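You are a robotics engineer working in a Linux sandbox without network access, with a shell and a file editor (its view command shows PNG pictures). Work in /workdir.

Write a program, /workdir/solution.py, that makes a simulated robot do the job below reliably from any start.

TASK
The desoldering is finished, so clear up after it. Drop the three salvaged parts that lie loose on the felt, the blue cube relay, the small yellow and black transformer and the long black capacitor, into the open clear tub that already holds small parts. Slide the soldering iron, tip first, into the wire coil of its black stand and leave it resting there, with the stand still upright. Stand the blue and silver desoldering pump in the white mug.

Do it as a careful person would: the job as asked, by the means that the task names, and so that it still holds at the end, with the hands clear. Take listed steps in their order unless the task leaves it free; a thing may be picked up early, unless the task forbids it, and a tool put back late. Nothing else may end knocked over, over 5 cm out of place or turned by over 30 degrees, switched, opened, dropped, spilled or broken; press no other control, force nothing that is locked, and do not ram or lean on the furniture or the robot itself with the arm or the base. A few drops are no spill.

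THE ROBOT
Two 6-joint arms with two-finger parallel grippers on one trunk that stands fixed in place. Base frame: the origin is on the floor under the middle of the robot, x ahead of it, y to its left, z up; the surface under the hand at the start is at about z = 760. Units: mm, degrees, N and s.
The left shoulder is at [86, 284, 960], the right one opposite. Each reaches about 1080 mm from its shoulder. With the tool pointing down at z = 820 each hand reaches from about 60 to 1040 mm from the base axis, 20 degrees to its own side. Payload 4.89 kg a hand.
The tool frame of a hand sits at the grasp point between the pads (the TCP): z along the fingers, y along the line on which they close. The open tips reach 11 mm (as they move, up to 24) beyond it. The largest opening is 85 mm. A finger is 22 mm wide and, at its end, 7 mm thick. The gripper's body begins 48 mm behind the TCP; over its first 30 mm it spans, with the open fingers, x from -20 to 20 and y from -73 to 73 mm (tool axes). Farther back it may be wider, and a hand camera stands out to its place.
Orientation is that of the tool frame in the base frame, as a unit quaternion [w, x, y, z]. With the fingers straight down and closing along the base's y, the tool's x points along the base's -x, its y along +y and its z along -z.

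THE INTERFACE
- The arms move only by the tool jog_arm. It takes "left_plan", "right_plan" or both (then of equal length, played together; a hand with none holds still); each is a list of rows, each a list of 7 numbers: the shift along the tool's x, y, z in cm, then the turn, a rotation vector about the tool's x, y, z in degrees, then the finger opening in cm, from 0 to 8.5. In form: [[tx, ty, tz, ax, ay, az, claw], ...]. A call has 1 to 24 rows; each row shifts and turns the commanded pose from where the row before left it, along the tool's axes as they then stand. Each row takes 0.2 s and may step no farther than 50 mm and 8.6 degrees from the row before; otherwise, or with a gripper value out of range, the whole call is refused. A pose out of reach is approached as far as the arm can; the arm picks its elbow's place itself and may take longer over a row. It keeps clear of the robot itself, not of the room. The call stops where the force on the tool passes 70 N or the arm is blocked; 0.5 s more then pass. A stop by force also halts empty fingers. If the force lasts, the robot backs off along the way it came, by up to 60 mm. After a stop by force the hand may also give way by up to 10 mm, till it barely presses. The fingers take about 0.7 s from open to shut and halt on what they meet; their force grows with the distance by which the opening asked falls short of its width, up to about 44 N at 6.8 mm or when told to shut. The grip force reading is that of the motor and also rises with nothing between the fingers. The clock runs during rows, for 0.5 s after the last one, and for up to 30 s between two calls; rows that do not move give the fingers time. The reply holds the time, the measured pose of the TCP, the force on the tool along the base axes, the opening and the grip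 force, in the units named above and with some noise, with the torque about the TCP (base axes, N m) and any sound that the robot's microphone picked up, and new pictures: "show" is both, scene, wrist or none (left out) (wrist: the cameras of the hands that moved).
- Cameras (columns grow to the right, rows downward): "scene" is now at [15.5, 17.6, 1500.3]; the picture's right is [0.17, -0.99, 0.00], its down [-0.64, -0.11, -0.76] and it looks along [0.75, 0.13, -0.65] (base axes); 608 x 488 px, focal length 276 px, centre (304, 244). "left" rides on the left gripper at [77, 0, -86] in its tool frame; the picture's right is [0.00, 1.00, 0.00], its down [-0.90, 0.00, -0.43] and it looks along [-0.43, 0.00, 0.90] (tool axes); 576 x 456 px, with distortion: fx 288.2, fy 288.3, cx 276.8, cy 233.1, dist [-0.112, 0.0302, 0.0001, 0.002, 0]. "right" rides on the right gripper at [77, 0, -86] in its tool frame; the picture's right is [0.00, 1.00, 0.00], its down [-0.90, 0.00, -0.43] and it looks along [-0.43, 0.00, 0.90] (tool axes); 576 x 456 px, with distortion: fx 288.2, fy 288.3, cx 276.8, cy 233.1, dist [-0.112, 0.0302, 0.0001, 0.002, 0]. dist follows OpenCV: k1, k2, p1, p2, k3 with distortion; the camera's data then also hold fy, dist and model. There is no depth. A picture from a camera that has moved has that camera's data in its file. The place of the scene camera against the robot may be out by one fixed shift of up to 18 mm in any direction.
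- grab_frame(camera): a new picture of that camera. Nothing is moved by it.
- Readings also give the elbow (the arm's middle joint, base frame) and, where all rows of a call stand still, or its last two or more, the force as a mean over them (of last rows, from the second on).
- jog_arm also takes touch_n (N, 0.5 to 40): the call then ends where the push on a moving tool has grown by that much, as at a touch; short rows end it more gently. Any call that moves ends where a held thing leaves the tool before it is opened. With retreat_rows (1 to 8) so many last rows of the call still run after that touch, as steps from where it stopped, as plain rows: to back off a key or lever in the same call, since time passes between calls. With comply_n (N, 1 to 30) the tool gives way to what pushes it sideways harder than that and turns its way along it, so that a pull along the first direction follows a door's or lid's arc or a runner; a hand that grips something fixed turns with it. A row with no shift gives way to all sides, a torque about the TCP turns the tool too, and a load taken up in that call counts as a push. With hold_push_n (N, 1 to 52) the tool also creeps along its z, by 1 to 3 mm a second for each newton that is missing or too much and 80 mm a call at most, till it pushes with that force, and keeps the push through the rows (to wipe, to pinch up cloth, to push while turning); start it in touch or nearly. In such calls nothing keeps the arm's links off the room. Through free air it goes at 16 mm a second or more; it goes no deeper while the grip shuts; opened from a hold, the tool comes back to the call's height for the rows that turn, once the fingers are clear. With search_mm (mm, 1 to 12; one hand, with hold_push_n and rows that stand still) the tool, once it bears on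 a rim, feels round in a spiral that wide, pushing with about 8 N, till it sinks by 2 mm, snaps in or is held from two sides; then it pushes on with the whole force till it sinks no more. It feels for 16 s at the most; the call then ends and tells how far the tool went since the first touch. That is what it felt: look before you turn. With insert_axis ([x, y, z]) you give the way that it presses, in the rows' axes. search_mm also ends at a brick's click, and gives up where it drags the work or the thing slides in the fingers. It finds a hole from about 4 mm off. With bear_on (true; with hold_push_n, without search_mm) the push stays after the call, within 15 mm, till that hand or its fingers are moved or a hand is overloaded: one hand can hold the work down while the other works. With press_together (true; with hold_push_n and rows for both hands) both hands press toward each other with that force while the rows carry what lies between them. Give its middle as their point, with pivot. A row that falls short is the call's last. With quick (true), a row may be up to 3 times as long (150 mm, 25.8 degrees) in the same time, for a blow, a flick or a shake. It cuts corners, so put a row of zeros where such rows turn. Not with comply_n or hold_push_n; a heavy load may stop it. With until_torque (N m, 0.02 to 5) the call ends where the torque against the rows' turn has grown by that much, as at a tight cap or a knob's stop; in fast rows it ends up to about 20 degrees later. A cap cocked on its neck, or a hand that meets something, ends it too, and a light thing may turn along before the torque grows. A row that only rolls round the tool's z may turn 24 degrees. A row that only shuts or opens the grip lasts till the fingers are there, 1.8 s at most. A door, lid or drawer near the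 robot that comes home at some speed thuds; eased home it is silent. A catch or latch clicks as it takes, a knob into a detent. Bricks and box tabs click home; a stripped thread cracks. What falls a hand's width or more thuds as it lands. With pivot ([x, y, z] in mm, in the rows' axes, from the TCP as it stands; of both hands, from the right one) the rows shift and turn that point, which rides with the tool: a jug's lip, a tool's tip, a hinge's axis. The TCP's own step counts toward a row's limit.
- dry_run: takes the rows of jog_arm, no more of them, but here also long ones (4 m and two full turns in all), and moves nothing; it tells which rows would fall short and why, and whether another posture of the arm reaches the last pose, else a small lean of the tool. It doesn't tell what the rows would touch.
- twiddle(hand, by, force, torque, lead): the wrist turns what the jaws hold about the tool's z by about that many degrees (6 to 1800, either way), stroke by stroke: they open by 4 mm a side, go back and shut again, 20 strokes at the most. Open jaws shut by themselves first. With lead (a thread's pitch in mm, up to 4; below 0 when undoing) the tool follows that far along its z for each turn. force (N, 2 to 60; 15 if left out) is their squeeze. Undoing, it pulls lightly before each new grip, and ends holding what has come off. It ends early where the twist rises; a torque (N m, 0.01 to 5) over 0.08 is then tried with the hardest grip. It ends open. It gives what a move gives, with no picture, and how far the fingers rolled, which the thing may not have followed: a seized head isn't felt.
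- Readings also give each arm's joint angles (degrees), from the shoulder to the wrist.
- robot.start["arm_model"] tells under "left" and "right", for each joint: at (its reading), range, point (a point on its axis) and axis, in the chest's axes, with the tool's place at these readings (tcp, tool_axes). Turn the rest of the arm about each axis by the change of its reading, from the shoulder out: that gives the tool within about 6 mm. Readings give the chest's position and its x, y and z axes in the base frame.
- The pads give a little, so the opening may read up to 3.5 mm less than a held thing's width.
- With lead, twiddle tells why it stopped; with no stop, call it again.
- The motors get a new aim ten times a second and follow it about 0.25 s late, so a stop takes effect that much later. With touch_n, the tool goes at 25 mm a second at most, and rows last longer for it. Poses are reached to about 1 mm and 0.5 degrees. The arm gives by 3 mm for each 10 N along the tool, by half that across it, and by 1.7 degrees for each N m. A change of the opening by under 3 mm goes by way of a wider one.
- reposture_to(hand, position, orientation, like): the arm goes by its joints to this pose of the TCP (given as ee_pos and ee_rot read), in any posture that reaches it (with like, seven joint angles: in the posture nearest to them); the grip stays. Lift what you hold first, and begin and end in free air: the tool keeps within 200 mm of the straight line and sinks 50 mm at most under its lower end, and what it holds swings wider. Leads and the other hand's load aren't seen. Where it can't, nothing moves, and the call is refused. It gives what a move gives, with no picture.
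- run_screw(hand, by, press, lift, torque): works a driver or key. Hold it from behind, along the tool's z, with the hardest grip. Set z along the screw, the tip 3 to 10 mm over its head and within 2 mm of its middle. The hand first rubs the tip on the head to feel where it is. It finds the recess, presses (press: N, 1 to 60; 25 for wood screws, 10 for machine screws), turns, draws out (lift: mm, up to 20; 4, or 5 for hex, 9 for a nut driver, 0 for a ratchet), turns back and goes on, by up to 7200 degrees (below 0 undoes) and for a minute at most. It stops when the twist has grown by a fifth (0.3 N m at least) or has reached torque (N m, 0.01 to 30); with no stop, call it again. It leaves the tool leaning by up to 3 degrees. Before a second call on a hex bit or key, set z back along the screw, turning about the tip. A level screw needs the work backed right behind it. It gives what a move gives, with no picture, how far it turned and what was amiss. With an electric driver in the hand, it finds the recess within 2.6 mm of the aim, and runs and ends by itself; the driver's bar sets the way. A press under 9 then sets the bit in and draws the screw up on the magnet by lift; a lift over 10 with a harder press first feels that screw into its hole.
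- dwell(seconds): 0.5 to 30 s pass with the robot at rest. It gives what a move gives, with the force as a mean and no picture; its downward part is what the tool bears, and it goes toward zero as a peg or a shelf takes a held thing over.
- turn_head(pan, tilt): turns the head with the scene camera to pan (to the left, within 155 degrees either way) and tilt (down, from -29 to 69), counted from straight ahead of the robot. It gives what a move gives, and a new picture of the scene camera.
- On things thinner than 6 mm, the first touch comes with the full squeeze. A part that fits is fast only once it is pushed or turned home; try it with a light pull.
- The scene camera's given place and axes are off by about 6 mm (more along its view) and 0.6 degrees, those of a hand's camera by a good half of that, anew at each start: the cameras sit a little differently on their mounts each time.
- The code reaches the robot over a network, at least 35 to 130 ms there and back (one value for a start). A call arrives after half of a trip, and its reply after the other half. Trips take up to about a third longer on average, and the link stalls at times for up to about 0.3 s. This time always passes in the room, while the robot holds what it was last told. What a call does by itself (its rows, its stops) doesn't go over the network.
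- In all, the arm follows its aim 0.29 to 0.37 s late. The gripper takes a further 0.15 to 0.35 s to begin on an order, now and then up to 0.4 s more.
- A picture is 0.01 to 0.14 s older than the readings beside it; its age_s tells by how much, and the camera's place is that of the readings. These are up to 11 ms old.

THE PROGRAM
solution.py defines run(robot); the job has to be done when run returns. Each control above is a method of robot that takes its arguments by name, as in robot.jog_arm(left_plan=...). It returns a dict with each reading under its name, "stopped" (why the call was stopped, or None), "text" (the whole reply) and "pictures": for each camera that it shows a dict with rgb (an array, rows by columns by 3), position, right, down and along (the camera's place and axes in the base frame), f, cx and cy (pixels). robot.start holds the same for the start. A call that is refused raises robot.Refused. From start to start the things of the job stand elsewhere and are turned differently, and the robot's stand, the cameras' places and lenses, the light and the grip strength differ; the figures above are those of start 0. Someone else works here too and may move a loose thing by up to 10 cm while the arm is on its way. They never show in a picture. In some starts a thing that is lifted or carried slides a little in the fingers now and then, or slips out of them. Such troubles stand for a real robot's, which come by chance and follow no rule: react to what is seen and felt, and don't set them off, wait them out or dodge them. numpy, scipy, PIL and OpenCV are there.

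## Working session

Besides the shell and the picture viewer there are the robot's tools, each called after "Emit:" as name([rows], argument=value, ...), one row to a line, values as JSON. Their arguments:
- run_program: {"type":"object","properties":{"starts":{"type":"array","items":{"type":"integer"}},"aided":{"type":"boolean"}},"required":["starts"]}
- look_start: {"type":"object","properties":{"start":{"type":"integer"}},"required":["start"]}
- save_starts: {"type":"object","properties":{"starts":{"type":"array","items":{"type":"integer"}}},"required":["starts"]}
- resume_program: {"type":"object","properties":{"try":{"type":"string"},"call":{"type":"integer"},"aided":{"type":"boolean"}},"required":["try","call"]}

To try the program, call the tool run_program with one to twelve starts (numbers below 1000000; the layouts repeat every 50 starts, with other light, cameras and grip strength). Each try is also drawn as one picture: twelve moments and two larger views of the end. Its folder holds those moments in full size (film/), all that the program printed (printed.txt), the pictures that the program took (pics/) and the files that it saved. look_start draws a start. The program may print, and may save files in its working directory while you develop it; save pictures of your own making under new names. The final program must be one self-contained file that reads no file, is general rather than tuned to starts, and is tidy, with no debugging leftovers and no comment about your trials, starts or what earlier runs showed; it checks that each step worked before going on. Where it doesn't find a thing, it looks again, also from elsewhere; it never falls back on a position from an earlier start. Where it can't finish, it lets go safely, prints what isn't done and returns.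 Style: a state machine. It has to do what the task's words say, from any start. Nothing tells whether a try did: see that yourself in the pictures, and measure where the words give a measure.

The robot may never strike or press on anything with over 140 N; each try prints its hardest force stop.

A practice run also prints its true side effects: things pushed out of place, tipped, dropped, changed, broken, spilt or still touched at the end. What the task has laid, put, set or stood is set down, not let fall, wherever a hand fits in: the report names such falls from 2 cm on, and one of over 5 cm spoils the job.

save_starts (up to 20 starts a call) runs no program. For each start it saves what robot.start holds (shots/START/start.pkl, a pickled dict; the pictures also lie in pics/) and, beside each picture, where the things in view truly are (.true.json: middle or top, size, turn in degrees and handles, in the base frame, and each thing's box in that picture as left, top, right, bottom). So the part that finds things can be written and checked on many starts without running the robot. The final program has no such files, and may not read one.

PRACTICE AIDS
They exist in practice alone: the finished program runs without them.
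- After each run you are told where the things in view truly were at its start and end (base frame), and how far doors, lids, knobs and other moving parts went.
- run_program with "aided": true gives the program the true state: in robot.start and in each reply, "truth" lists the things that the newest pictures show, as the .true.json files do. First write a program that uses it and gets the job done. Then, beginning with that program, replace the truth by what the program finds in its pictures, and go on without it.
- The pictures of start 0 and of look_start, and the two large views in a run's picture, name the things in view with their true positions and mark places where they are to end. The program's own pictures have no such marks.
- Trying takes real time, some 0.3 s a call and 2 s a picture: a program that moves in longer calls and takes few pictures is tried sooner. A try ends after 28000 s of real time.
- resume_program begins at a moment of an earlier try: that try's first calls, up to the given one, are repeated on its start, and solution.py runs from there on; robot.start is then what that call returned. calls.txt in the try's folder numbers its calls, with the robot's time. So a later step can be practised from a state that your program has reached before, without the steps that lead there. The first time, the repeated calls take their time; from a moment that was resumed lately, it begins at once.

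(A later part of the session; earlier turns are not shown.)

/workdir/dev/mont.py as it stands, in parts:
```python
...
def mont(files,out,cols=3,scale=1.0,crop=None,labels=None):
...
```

```bash
cd /workdir && sed -n 1,135p runs/062_start41/calls.txt | cut -c1-170; ls runs/062_start41/pics | head -90 | grep png | tr '\n' ' '; ls runs/062_start41/film; ls dev
```

```text
1 1.6 s jog_arm
2 2.9 s jog_arm
3 2.9 s grab_frame
4 3.1 s grab_frame
5 6.2 s jog_arm
6 6.3 s grab_frame
7 11.2 s jog_arm
8 11.3 s grab_frame
9 14.8 s jog_arm
10 18.3 s jog_arm
11 18.4 s grab_frame
12 23.8 s jog_arm
13 29.1 s jog_arm
14 29.1 s grab_frame
15 32.3 s jog_arm
16 35.8 s jog_arm
17 39.3 s jog_arm
18 39.3 s grab_frame
19 44.7 s jog_arm
20 50.0 s jog_arm
21 50.0 s grab_frame
22 53.2 s jog_arm
23 57.7 s jog_arm
24 61.8 s jog_arm
25 63.3 s jog_arm
26 63.4 s grab_frame
27 67.2 s jog_arm
28 70.8 s jog_arm
29 70.9 s grab_frame
30 75.9 s jog_arm
31 77.0 s jog_arm
32 80.9 s jog_arm
33 81.0 s grab_frame
34 84.8 s jog_arm
35 88.5 s jog_arm
36 88.5 s grab_frame
37 93.5 s jog_arm
38 114.0 s jog_arm
39 114.0 s grab_frame
40 118.4 s jog_arm
41 120.3 s jog_arm
42 121.6 s jog_arm
43 121.6 s grab_frame
44 125.3 s jog_arm
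45 126.8 s jog_arm
46 126.8 s grab_frame
47 128.8 s jog_arm
48 128.8 s grab_frame
49 129.8 s jog_arm
50 131.5 s jog_arm
51 133.0 s jog_arm
52 134.9 s jog_arm
53 139.8 s jog_arm
54 144.7 s jog_arm
55 146.0 s jog_arm
56 146.0 s grab_frame
57 147.2 s jog_arm
58 150.1 s jog_arm
59 154.1 s jog_arm
60 155.6 s jog_arm
61 157.3 s jog_arm
62 157.3 s grab_frame
63 160.9 s jog_arm
64 161.9 s jog_arm
65 163.8 s jog_arm
66 163.9 s grab_frame
67 167.3 s jog_arm
68 169.0 s jog_arm
69 170.1 s jog_arm
70 170.2 s grab_frame
71 172.5 s jog_arm
72 174.0 s jog_arm
73 174.0 s grab_frame
74 176.2 s jog_arm
75 176.3 s grab_frame
76 177.2 s jog_arm
77 178.7 s jog_arm
78 180.2 s jog_arm
79 182.3 s jog_arm
80 185.2 s jog_arm
81 186.5 s jog_arm
82 186.5 s grab_frame
83 187.6 s jog_arm
84 190.4 s jog_arm
85 191.6 s jog_arm
86 194.1 s jog_arm
87 196.2 s jog_arm
88 201.1 s jog_arm
89 206.0 s jog_arm
90 211.0 s jog_arm
91 214.1 s jog_arm
92 214.2 s grab_frame
93 219.4 s jog_arm
94 219.5 s grab_frame
95 223.4 s jog_arm
96 227.1 s jog_arm
97 227.2 s grab_frame
98 230.4 s jog_arm
99 232.9 s jog_arm
100 234.6 s jog_arm
101 235.8 s jog_arm
102 237.7 s jog_arm
103 237.8 s grab_frame
104 240.4 s jog_arm
105 240.5 s grab_frame
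106 244.5 s jog_arm
107 248.2 s jog_arm
108 248.3 s grab_frame
109 254.0 s jog_arm
110 257.3 s jog_arm
111 261.2 s jog_arm
112 264.9 s jog_arm
113 270.4 s jog_arm
114 270.5 s grab_frame
115 271.9 s jog_arm
116 272.8 s jog_arm
117 272.9 s grab_frame
118 273.9 s jog_arm
119 278.4 s jog_arm
120 278.5 s grab_frame
121 284.1 s jog_arm
122 287.0 s jog_arm
123 289.8 s jog_arm
124 294.9 s jog_arm
125 296.8 s jog_arm
126 296.9 s grab_frame
127 301.1 s jog_arm
128 305.2 s jog_arm
129 305.3 s grab_frame
130 309.4 s jog_arm
131 313.1 s jog_arm
132 313.1 s grab_frame
133 316.6 s jog_arm
134 320.7 s jog_arm
135 324.4 s jog_arm
000_left.png 000_right.png 000_scene.png 003_left.png 004_right.png 007_left.png 010_right.png 014_left.png 019_left.png 024_right.png 029_right.png 036_left.png 040_left.png 046_right.png 050_right.png 055_right.png 060_right.png 064_right.png 066_right.png 076_right.png 083_right.png 088_right.png 092_right.png 096_right.png 098_right.png 106_right.png 118_left.png 121_left.png 124_left.png 131_right.png 133_right.png 137_right.png 144_left.png 147_left.png 150_left.png 157_right.png 161_right.png 164_right.png 170_left.png 173_left.png 176_left.png 182_right.png 185_right.png 189_right.png 197_right.png 00_0s.png
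01_50s.png
02_114s.png
03_182s.png
04_301s.png
05_477s.png
06_661s.png
07_860s.png
08_1066s.png
09_1319s.png
10_1632s.png
11_1990s.png
__pycache__
_x.py
bat.py
build.py
cam.py
crop.py
ed.py
final_v1.py
final_v2.py
hm.py
hook.py
hook_cord.py
hook_faults.py
hook_insert.py
hook_var.py
keep_057.py
kin.py
last.py
lg.py
m0.pkl
m1.pkl
m6.pkl
maps.py
mem.py
mont.py
mv.py
pd.py
plan.py
press.py
rows.npy
rows0.npy
rows1.npy
rows6.npy
sh.py
sol.py
sum.sh
survey_run.py
t1.py
t10.py
t11.py
t12.py
t13.py
t14.py
t15.py
t16.py
t17.py
t18.py
t19.py
t2.py
t20.py
t21.py
t22.py
t23.py
t24.py
t25.py
t26.py
t3.py
t30.py
t31.py
t32.py
t33.py
t34.py
t35.py
t36.py
t4.py
t40.py
t41.py
t5.py
t50.py
t51.py
t52.py
t53.py
t6.py
t60.py
t61.py
t62.py
t63.py
t64.py
t7.py
t8.py
t9.py
tab.py
tr.sh
trace.py
w.sh
x.sh
x1.py
x2.py
x3.py
x4.py
x5.py
x6.py
xb.py
```

```bash
cd /workdir && cat dev/mont.py; cat dev/trace.py; cat dev/sum.sh dev/w.sh dev/tr.sh; cat dev/ed.py; cat dev/hook.py; cat dev/lg.py
```

```text
import sys,cv2,numpy as np
def mont(files,out,cols=3,scale=1.0,crop=None,labels=None):
    ims=[]
    for i,f in enumerate(files):
        im=cv2.imread(f) if isinstance(f,str) else f
        if crop: im=im[crop[1]:crop[3],crop[0]:crop[2]]
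        if scale!=1: im=cv2.resize(im,None,fx=scale,fy=scale,interpolation=cv2.INTER_CUBIC if scale>1 else cv2.INTER_AREA)
        im=im.copy()
        lab=labels[i] if labels else (f[-32:] if isinstance(f,str) else str(i))
        cv2.putText(im,str(lab),(4,14),0,0.45,(0,255,255),1)
        ims.append(im)
    h=max(i.shape[0] for i in ims); w=max(i.shape[1] for i in ims)
    rows=(len(ims)+cols-1)//cols
    M=np.zeros((rows*h,cols*w,3),np.uint8)
    for k,im in enumerate(ims):
        r,c=divmod(k,cols); M[r*h:r*h+im.shape[0],c*w:c*w+im.shape[1]]=im
    cv2.imwrite(out,M)
if __name__=='__main__':
    mont(sys.argv[4:],sys.argv[1],int(sys.argv[2]),float(sys.argv[3]))
# ---- dev tracing
import pickle, time, sys, functools
sys.path.insert(0,'/workdir/dev')
np.set_printoptions(precision=1,suppress=True,linewidth=200)
_LOG=[]; _JOG=[]; _F=open('trace.txt','w'); _T={}; _t0=time.time(); _J={}
def _p(*a): print(f'[{time.time()-_t0:4.0f}|{_J["job"].body.state["time_s"]:5.1f}|c{_J.get("n",0)}]',*a,file=_F,flush=True)
_NAMES={'relay':'blue relay','transformer':'small yellow transformer','capacitor':'long black capacitor','iron':'soldering iron','pump':'blue desoldering pump','stand':'soldering iron stand','tub':'clear parts tub','mug':'mug'}
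def _err(m,T):
    t=_T.get(_NAMES[m.name])
    if t is None or T is None or 'centre' not in t: return ''
    c=np.array(t['centre']); y=t['yaw']
    if m is MUG: c=c-19*heading(y)
    if m is STAND: c=c-13.5*heading(y+90)
    if m is CAPACITOR: y+=90
    mid={'iron':(120.5,0,0),'pump':(104,0,0)}.get(m.name,(0,0,0)); sym=getattr(m,'symmetry',1e-6)
    return 'err',np.r_[(apply(T,mid)-c)[:3 if m.name in('iron','pump') else 2],(yaw_of(T)-y+sym/2)%sym-sym/2],'tilt',t.get('tilt')
class _R:
    def __init__(s,r): s.r=r; s.start=r.start; s.Refused=r.Refused
    def __getattr__(s,n):
        def call(**k):
            _J['n']=_J.get('n',0)+1
            o=getattr(s.r,n)(**k)
            for t in o.get('truth') or []: _T[t['name']]=t
            if n=='grab_frame':
                b=_J['job'].body; h=k['camera']
                _LOG.append(dict(tag=_J.get('state'),hand=h,pic=o['pictures'][h],tool=b.tool(h),opening=b.width(h),truth=o.get('truth'),mount=b.mounts[h],call=_J['n'],hold=_J['job'].hold,chore=_J['job'].chore and _J['job'].chore.thing.name,holder=_J['job'].hand))
            if n=='jog_arm':
                h='left' if 'left_plan' in k else 'right'; f=np.array(o[h+'_contact_force'])
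                _JOG.append(dict(call=_J['n'],hand=h,rows=k[h+'_plan'],pos=o[h+'_ee_pos'],q=o[h+'_joint angles'],f=f,w=o[h+'_width'],stopped=o['stopped'],text=o['text']))
                snd=[l[-70:] for l in o['text'].split('\n') if 'sound' in l.lower() or 'heard' in l.lower() or 'out of reach' in l]
                if o['stopped'] or np.abs(f).max()>3.5 or snd or 'touch_n' in k: _p('  jog',h,np.array(o[h+'_ee_pos']),'F',f,'w',o[h+'_width'],(o['stopped'] or '')[:110],*snd)
            return o
        return call
def _wrap(cls,name,fmt):
    f=getattr(cls,name)
    @functools.wraps(f)
    def g(s,*a,**k):
        o=f(s,*a,**k); t=fmt(s,o,*a,**k)
        if t: _p('  '+name,*t)
        return o
    setattr(cls,name,g)
for _c in (Solid,Vessel):
    _wrap(_c,'find',lambda s,o,*a,**k:(s.name,f'{o[0]:.2f}',None if o[1] is None else np.r_[o[1][:2,3],yaw_of(o[1])],*_err(s,o[1])))
_wrap(Solid,'track',lambda s,o,*a,**k:(s.name,f'{o[0]:.2f}',*_err(s,o[1])))
_note=Bench.note
def _n2(s,m,T,*a):
    if m in s.places and m in (TUB,MUG,STAND) and gap(s.places[m],T)[0]>6: _p('  MOVED',m.name,T[:2,3]-s.places[m][:2,3],*_err(m,T))
    if m is STAND and _J.get('state') in ('align','lower'): _p('  stand at',*_err(m,T))
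    return _note(s,m,T,*a)
Bench.note=_n2
_wrap(Body,'soar',lambda s,o,h,T,*a:(s.tool(h)[:3,3],'from',T[:3,3]))
_wrap(Job,'carry',lambda s,o:('seat',s.seat[:3,3],'z',s.seat[:3,2]*10))
_wrap(Body,'set_claw',lambda s,o,h,w:(h,round(w),'->',s.width(h)) if w==0 else None)
_wrap(Body,'gaze',lambda s,o,h,p,*a,**k:(h,o,o and (s.tool(h)@s.mounts[h])[:3,3]-p))
_wrap(Job,'best_grip',lambda s,o,**k:(o[0],o[1][:3,3],'yaw',round(yaw_of(o[1])),'pitch',round(np.degrees(np.arcsin(o[1][2,0]))),'roll',round(np.degrees(np.arcsin(o[1][2,1])))))
_wrap(Job,'measure_hold',lambda s,o,*a:('tip',s.hold[:3,3],'axis',np.degrees(np.arcsin(s.hold[2:3,0])),*_err(s.chore.thing,s.body.tool(s.hand)@s.hold)))
def _where():
    j=_J['job']; C=j.bench.places[STAND]@COIL; p=(inverse(C)@j.body.tool(j.hand)@j.hold@shift(68))[:3,3]; return np.array([68-p[0],p[1],p[2]])
_W=[]
_wrap(Body,'jog',lambda s,o,*a,**k:_W.append(_where()) if 'hold_push_n' in k else None)
_wrap(Job,'ease',lambda s,o:('work_in',o.__name__,*[f'{w[0]:.0f}' for w in _W],'uv',_W[-1][1:],_W.clear() or ''))
_wrap(Job,'resting',lambda s,o,*a:(o,))
_wrap(Tool,'fit_free',lambda s,o,V,T,*a:(s.name,f'{s.quality(V,o,False):.2f}','moved',np.array(gap(o,T)),'elev',round(np.degrees(np.arcsin(o[2,0]))),*_err(s,o)))
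_lower=Job.lower
def _l(s):
    o=_lower(s)
    if s.chore.thing is IRON: _p('  touch at',_where())
    return o
_l.__name__='lower'; Job.lower=_l
def _state(name):
    f=getattr(Job,name)
    @functools.wraps(f)
    def g(s):
        _J['state']=name; _p(name.upper(),s.chore.thing.name if s.chore else '')
        try: return f(s)
        except Exception as e: _p('!!',repr(e)); raise
    setattr(Job,name,g)
for _n in 'begin overlook approach grasp set_aside hoist carry align lower find_bore press_home ease back_out release verify recover relocate set_down inspect finish'.split():
    if hasattr(Job,_n): _state(_n)
class _Stop(BaseException): pass
def run(robot):
    job=_J['job']=Job(_R(robot)); job.robot=job.body.robot
    try:
        globals()['job']=job; exec(open('/workdir/dev/hook.py').read(),globals()); job.run()
    except _Stop: pass
    finally:
        _p('END'); pickle.dump(dict(log=_LOG,jog=_JOG,mounts=job.body.mounts,height=getattr(job.body.room,'height',None)),open('log.pkl','wb'))
#!/bin/bash
# sum.sh run-glob : short summary of traced runs
for d in /workdir/runs/$1; do echo == $(basename $d); grep -E "census|work_in |!!|MOVED|heard|sound|BACK_OUT|SET_DOWN|fit_free.* 0\.[0-5]" $d/trace.txt | sed -e 's/^\[ *[0-9]*| *\([0-9]*\)\.[0-9]|\(c[0-9]*\)\]/\2/' -e 's/  */ /g' | grep -v 'fit_free [a-z]* 0.[6-9]' | cut -c1-150; done
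#!/bin/bash
for d in /workdir/runs/$1; do echo == $(basename $d); grep -E "\] W |!!|BACK_OUT" $d/trace.txt | sed -e 's/^\[[^]]*\] W*//' -e 's/  */ /g' | cut -c1-${2:-260}; done
#!/bin/bash
# tr.sh run from-pattern nlines
f=/workdir/runs/$1/trace.txt
n=$(grep -n -m1 -- "$2" $f | cut -d: -f1)
tail -n +$n $f | head -n $3 | sed -e 's/stopped in row \([0-9]*\) ([a-z]* hand): the force on the tool changed.*/TOUCH \1/' -e 's/^\[ *[0-9]*| *\([0-9]*\)\.[0-9]|\(c[0-9]*\)\]/\2/' -e 's/  */ /g' | cut -c1-140
def sub(p,*pairs):
    p=p if p[0]=='/' else '/workdir/src/'+p; s=open(p).read()
    for a,b in pairs:
        assert s.count(a)==1,(p,a,s.count(a)); s=s.replace(a,b)
    open(p,'w').write(s)
def cut(p,a,b,new):
    p=p if p[0]=='/' else '/workdir/src/'+p; s=open(p).read(); assert s.count(a)==1,(a,s.count(a)); i=s.index(a); j=s.index(b,i) if b else len(s)
    open(p,'w').write(s[:i]+new+s[j:])
def _census(logs):
    out={}
    for l in logs:
        for t in l['truth'] or []:
            if 'centre' in t and 'yaw' in t and 'moves' not in t:
                x=(*t['centre'],t['yaw'],t.get('tilt') or 0)
                if all(np.linalg.norm(np.subtract(x[:3],y[:3]))>4 for y in out.get(t['name'],[])): out.setdefault(t['name'],[]).append(x)
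    return out
def _wide():
    b=job.body; st=job.bench.first_places[STAND]; h='right' if abs(yaw_of(st)+117)<60 else 'left'
    B=shift(*st[:3,3])@turn(z=yaw_of(st)+117); b.park(OTHER[h]); n=len(_LOG)
    for p in ((-200,-400,0),(50,-300,0)):
        if b.gaze(h,apply(B,p),[-UP],400): b.look(h)
    b.park(h); return _census(_LOG[n:])
_b0=Job.begin
def begin(s):
    global _before
    o=_b0(s); _before=_wide(); return o
Job.begin=begin
_f0=Job.finish
def finish(s):
    o=_f0(s); out=[]
    for name,v in _wide().items():
        for x in v:
            if name in _before and name not in _NAMES.values() and 'cord' not in name:
                y=min(_before[name],key=lambda y:np.linalg.norm(np.subtract(x[:3],y[:3]))); d=np.linalg.norm(np.subtract(x[:3],y[:3])); a=(x[3]-y[3]+180)%360-180
                if d>8 or abs(a)>10: out.append(f'{name} {d:.0f}mm {a:.0f}deg;')
    _p('W census',*out); return o
Job.finish=finish
from sol import *
import pickle,sys,glob; from mont import mont
np.set_printoptions(precision=1,suppress=True,linewidth=200)
def load(run):
    d=pickle.load(open(glob.glob(f'/workdir/runs/{run}*/log.pkl')[0],'rb')); L=d['log']
    class Vs:
        def __getitem__(s,i):
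            l=L[i]; return View(l['pic'],l['hand'],l['tool'],l['opening'],d['mounts'][l['hand']])
    return L,Vs(),d
def draw(v,items=(),zoom=2,centre=None,size=(300,240),gamma=0.8):
    im=(255*(v.rgb[...,::-1]/255.)**gamma).astype(np.uint8); im=cv2.resize(im,None,fx=zoom,fy=zoom,interpolation=cv2.INTER_CUBIC)
    for m,T in items:
        ps=[p for p,_ in m.pieces] if isinstance(m,Solid) else [ring(m.radius,m.height,48)]
        for p in ps: cv2.polylines(im,[cv2.convexHull((((v.project(apply(T,p))+.5)*zoom-.5)*16).round().astype(np.int32))],True,(0,255,0),1,cv2.LINE_AA,4)
    if centre is not None:
        u=(v.project(np.array(centre,float))+.5)*zoom; im=cv2.getRectSubPix(im,(int(size[0]*zoom),int(size[1]*zoom)),(float(u[0]),float(u[1])))
    return im
def idx(L): return [(i,l['call'],l['tag'],l['chore'],l['hand']) for i,l in enumerate(L)]
```

```bash
cd /workdir && python - <<'E'
from PIL import Image, ImageDraw
names='046 050 060 064 066 076 083 088 092 096 098 106'.split()
W,H=480,380
im=Image.new('RGB',(W*4,H*3))
for i,n in enumerate(names):
    p=Image.open(f'runs/062_start41/pics/{n}_right.png').resize((W,H))
    ImageDraw.Draw(p).text((5,5),n,fill='yellow')
    im.paste(p,((i%4)*W,(i//4)*H))
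im.save('view/a.png')
E
```

```text
(no output)
```

View /workdir/view/a.png

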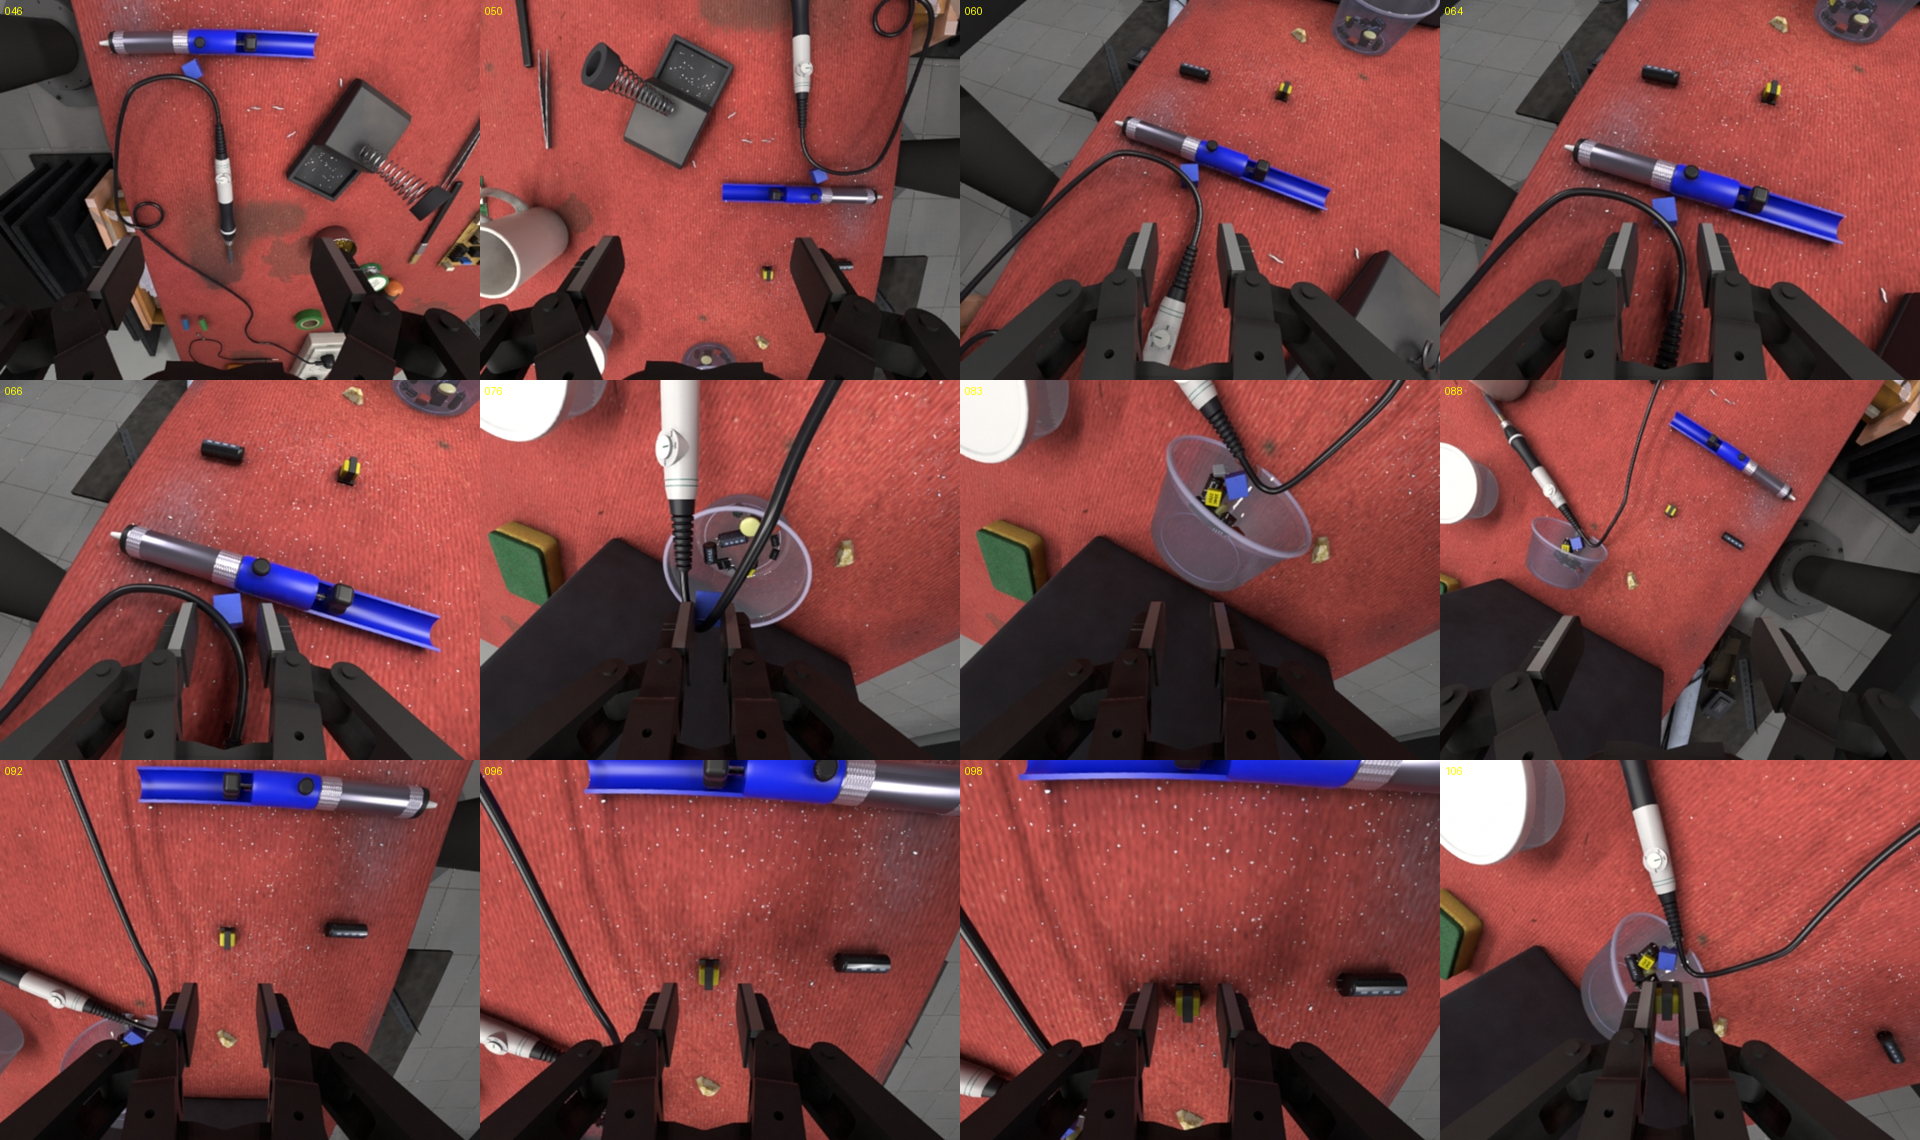

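```bash
cd /workdir; ls runs/062_start47/pics | grep png | tr '\n' ' '; ls runs/062_start47/film; awk 'NR>=108 && NR<=215 {printf "%s:%s%s ", $1,$2,substr($4,1,1)}' runs/062_start47/calls.txt
```

```text
000_left.png 000_right.png 000_scene.png 003_left.png 004_right.png 007_left.png 009_right.png 013_left.png 018_left.png 023_right.png 028_right.png 032_left.png 036_left.png 041_right.png 045_right.png 050_right.png 055_right.png 058_right.png 061_right.png 069_right.png 076_right.png 081_right.png 086_right.png 089_right.png 092_right.png 100_right.png 107_right.png 112_right.png 116_right.png 120_right.png 122_right.png 130_right.png 137_right.png 141_right.png 146_right.png 149_right.png 151_right.png 160_left.png 168_right.png 170_right.png 175_right.png 178_right.png 180_right.png 189_left.png 197_right.png 199_right.png 201_right.png 205_left.png 207_left.png 209_left.png 215_right.png 217_right.png 221_right.png 224_right.png 226_right.png 236_right.png 238_right.png 243_right.png 246_right.png 248_right.png 256_left.png 268_right.png 272_right.png 276_right.png 279_right.png 281_right.png 289_right.png 291_right.png 297_right.png 303_right.png 00_0s.png
01_27s.png
02_48s.png
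03_77s.png
04_124s.png
05_157s.png
06_188s.png
07_233s.png
08_292s.png
09_369s.png
10_433s.png
11_520s.png
108:230.3j 109:231.8j 110:233.4j 111:233.5g 112:235.9j 113:236.8j 114:241.1j 115:241.2g 116:243.5j 117:247.2j 118:248.3j 119:248.3g 120:249.6j 121:251.0j 122:251.1g 123:253.2j 124:253.2g 125:254.2j 126:255.8j 127:258.1j 128:259.4j 129:263.0j 130:267.1j 131:271.8j 132:271.9g 133:277.0j 134:278.3j 135:281.1j 136:282.8j 137:284.6j 138:286.5j 139:286.6g 140:288.1j 141:288.1g 142:290.2j 143:292.1j 144:293.2j 145:293.2g 146:294.8j 147:296.2j 148:296.3g 149:298.4j 150:298.4g 151:299.4j 152:301.0j 153:303.3j 154:304.6j 155:307.6j 156:312.9j 157:317.6j 158:317.7g 159:322.8j 160:323.9j 161:326.5j 162:328.2j 163:330.0j 164:332.4j 165:332.5g 166:336.9j 167:337.0g 168:340.9j 169:340.9g 170:346.0j 171:350.8j 172:350.8g 173:353.6j 174:353.7g 175:357.4j 176:357.4g 177:363.6j 178:369.1j 179:370.1j 180:374.9j 181:374.9g 182:376.7j 183:376.8g 184:378.6j 185:380.3j 186:381.4j 187:381.4g 188:382.6j 189:384.1j 190:384.1g 191:386.3j 192:386.3g 193:387.2j 194:388.9j 195:391.1j 196:392.4j 197:397.0j 198:398.6j 199:400.7j 200:403.3j 201:403.4g 202:404.6j 203:404.6g 204:406.5j 205:408.8j 206:410.0j 207:410.1g 208:411.5j 209:412.9j 210:413.0g 211:415.1j 212:415.2g 213:416.9j 214:419.1j 215:420.2j 
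```

```bash
cd /workdir && P=runs/062_start47/pics; python dev/mont.py view/a.png 3 1 $P/009_right.png $P/028_right.png $P/141_right.png $P/168_right.png $P/170_right.png $P/197_right.png $P/215_right.png $P/236_right.png $P/303_right.png
```

```text
(no output)
```

View /workdir/view/a.png

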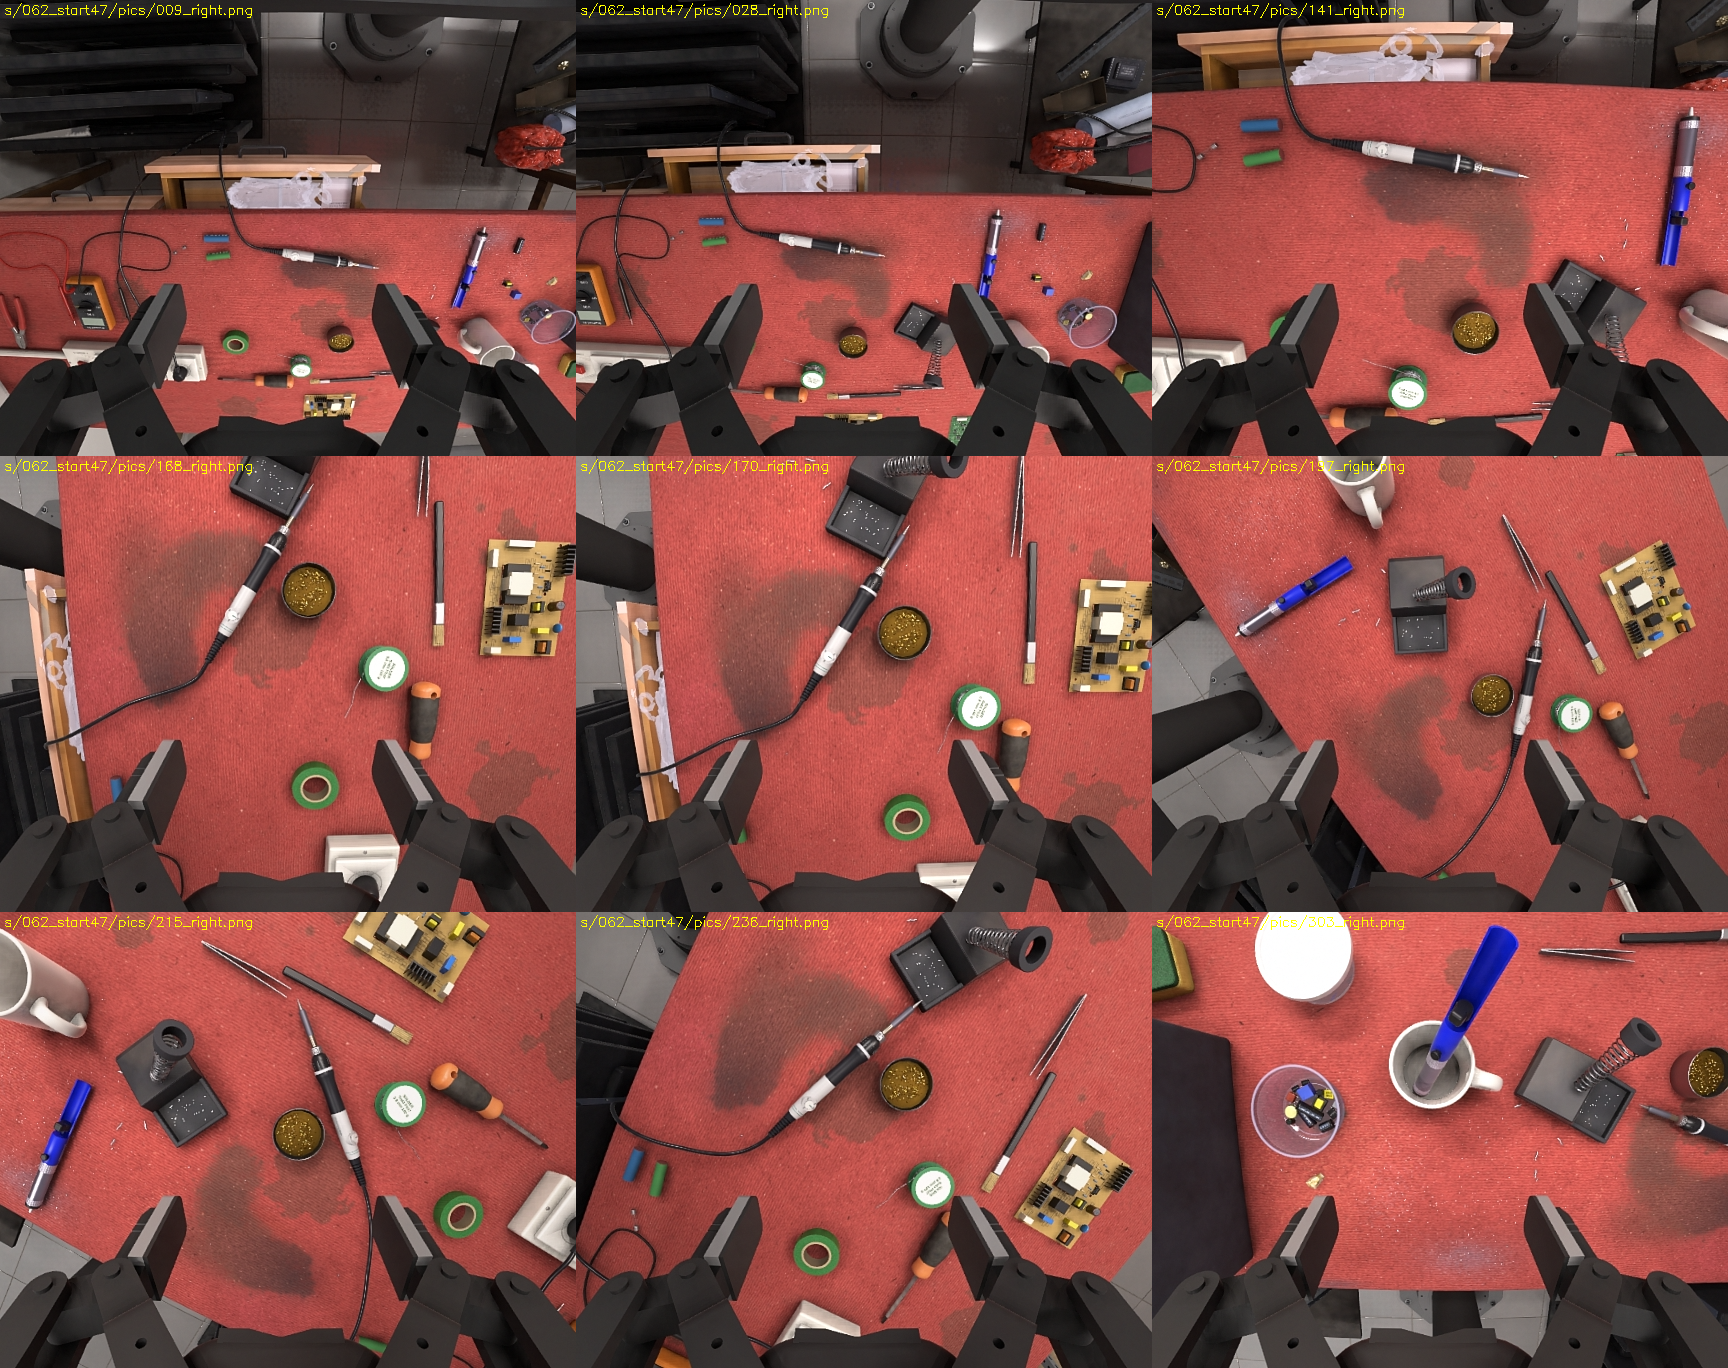

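```bash
cd /workdir && P=runs/062_start47/pics; python - <<'E'
import cv2,numpy as np,sys
sys.path.insert(0,'dev')
from mont import mont
def c(f,b,z,g=0.55):
    im=cv2.imread(f)[b[1]:b[3],b[0]:b[2]]; im=(255*(im/255.)**g).astype(np.uint8); return cv2.resize(im,None,fx=z,fy=z,interpolation=cv2.INTER_CUBIC)
P='runs/062_start47/'
print(cv2.imread(P+'film/08_292s.png').shape)
mont([c(P+'pics/009_right.png',(60,60,360,310),2.6),c(P+'pics/028_right.png',(0,60,300,310),2.6),c(P+'film/01_27s.png',(290,190,590,440),2.6),c(P+'film/09_369s.png',(290,190,590,440),2.6)],'view/a.png',2)
E
```

```text
(400, 640, 3)
```

View /workdir/view/a.png

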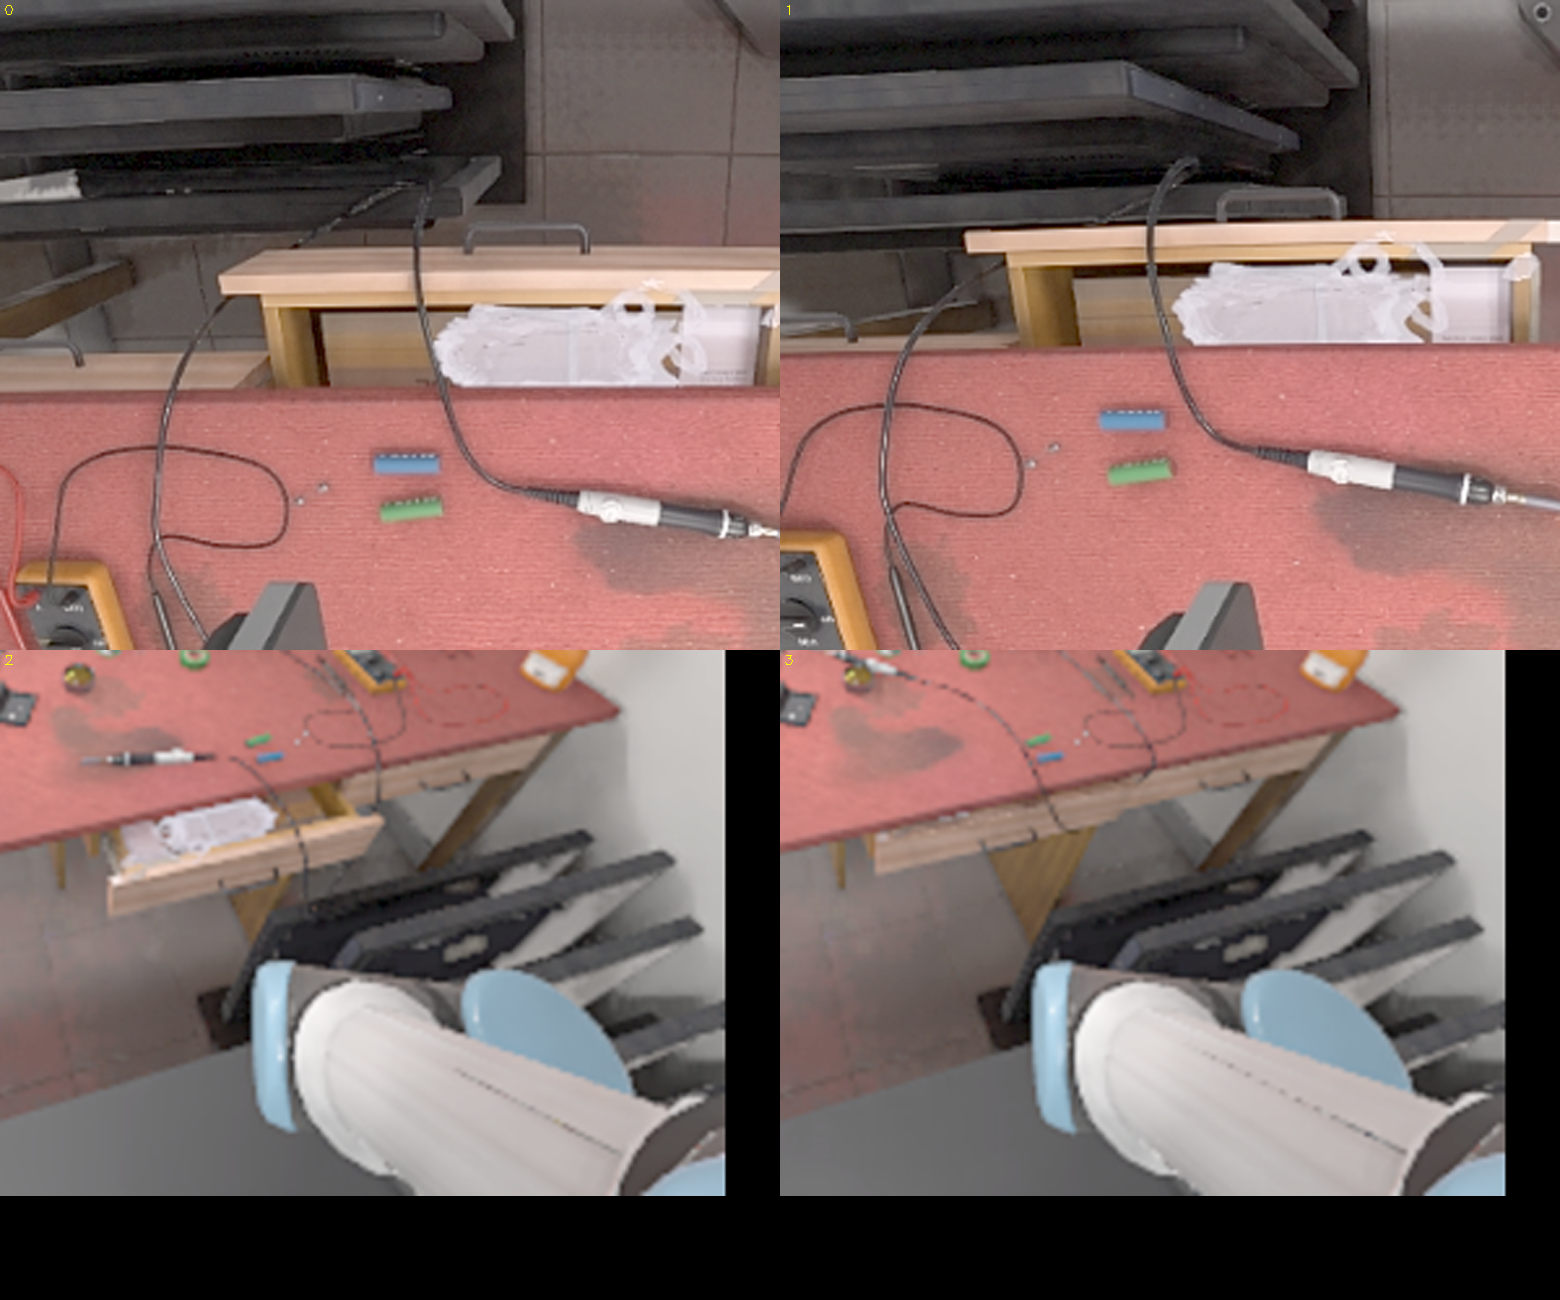

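Emit:
save_starts(starts=[40,41,42,43,44,45,46,47,48,49])

```text
shots/40: start.pkl, pics/000_scene.true.json, pics/000_right.true.json, pics/000_left.true.json
shots/41: start.pkl, pics/000_scene.true.json, pics/000_right.true.json, pics/000_left.true.json
shots/42: start.pkl, pics/000_scene.true.json, pics/000_right.true.json, pics/000_left.true.json
shots/43: start.pkl, pics/000_scene.true.json, pics/000_right.true.json, pics/000_left.true.json
shots/44: start.pkl, pics/000_scene.true.json, pics/000_right.true.json, pics/000_left.true.json
shots/45: start.pkl, pics/000_scene.true.json, pics/000_right.true.json, pics/000_left.true.json
shots/46: start.pkl, pics/000_scene.true.json, pics/000_right.true.json, pics/000_left.true.json
shots/47: start.pkl, pics/000_scene.true.json, pics/000_right.true.json, pics/000_left.true.json
shots/48: start.pkl, pics/000_scene.true.json, pics/000_right.true.json, pics/000_left.true.json
shots/49: start.pkl, pics/000_scene.true.json, pics/000_right.true.json, pics/000_left.true.json
```

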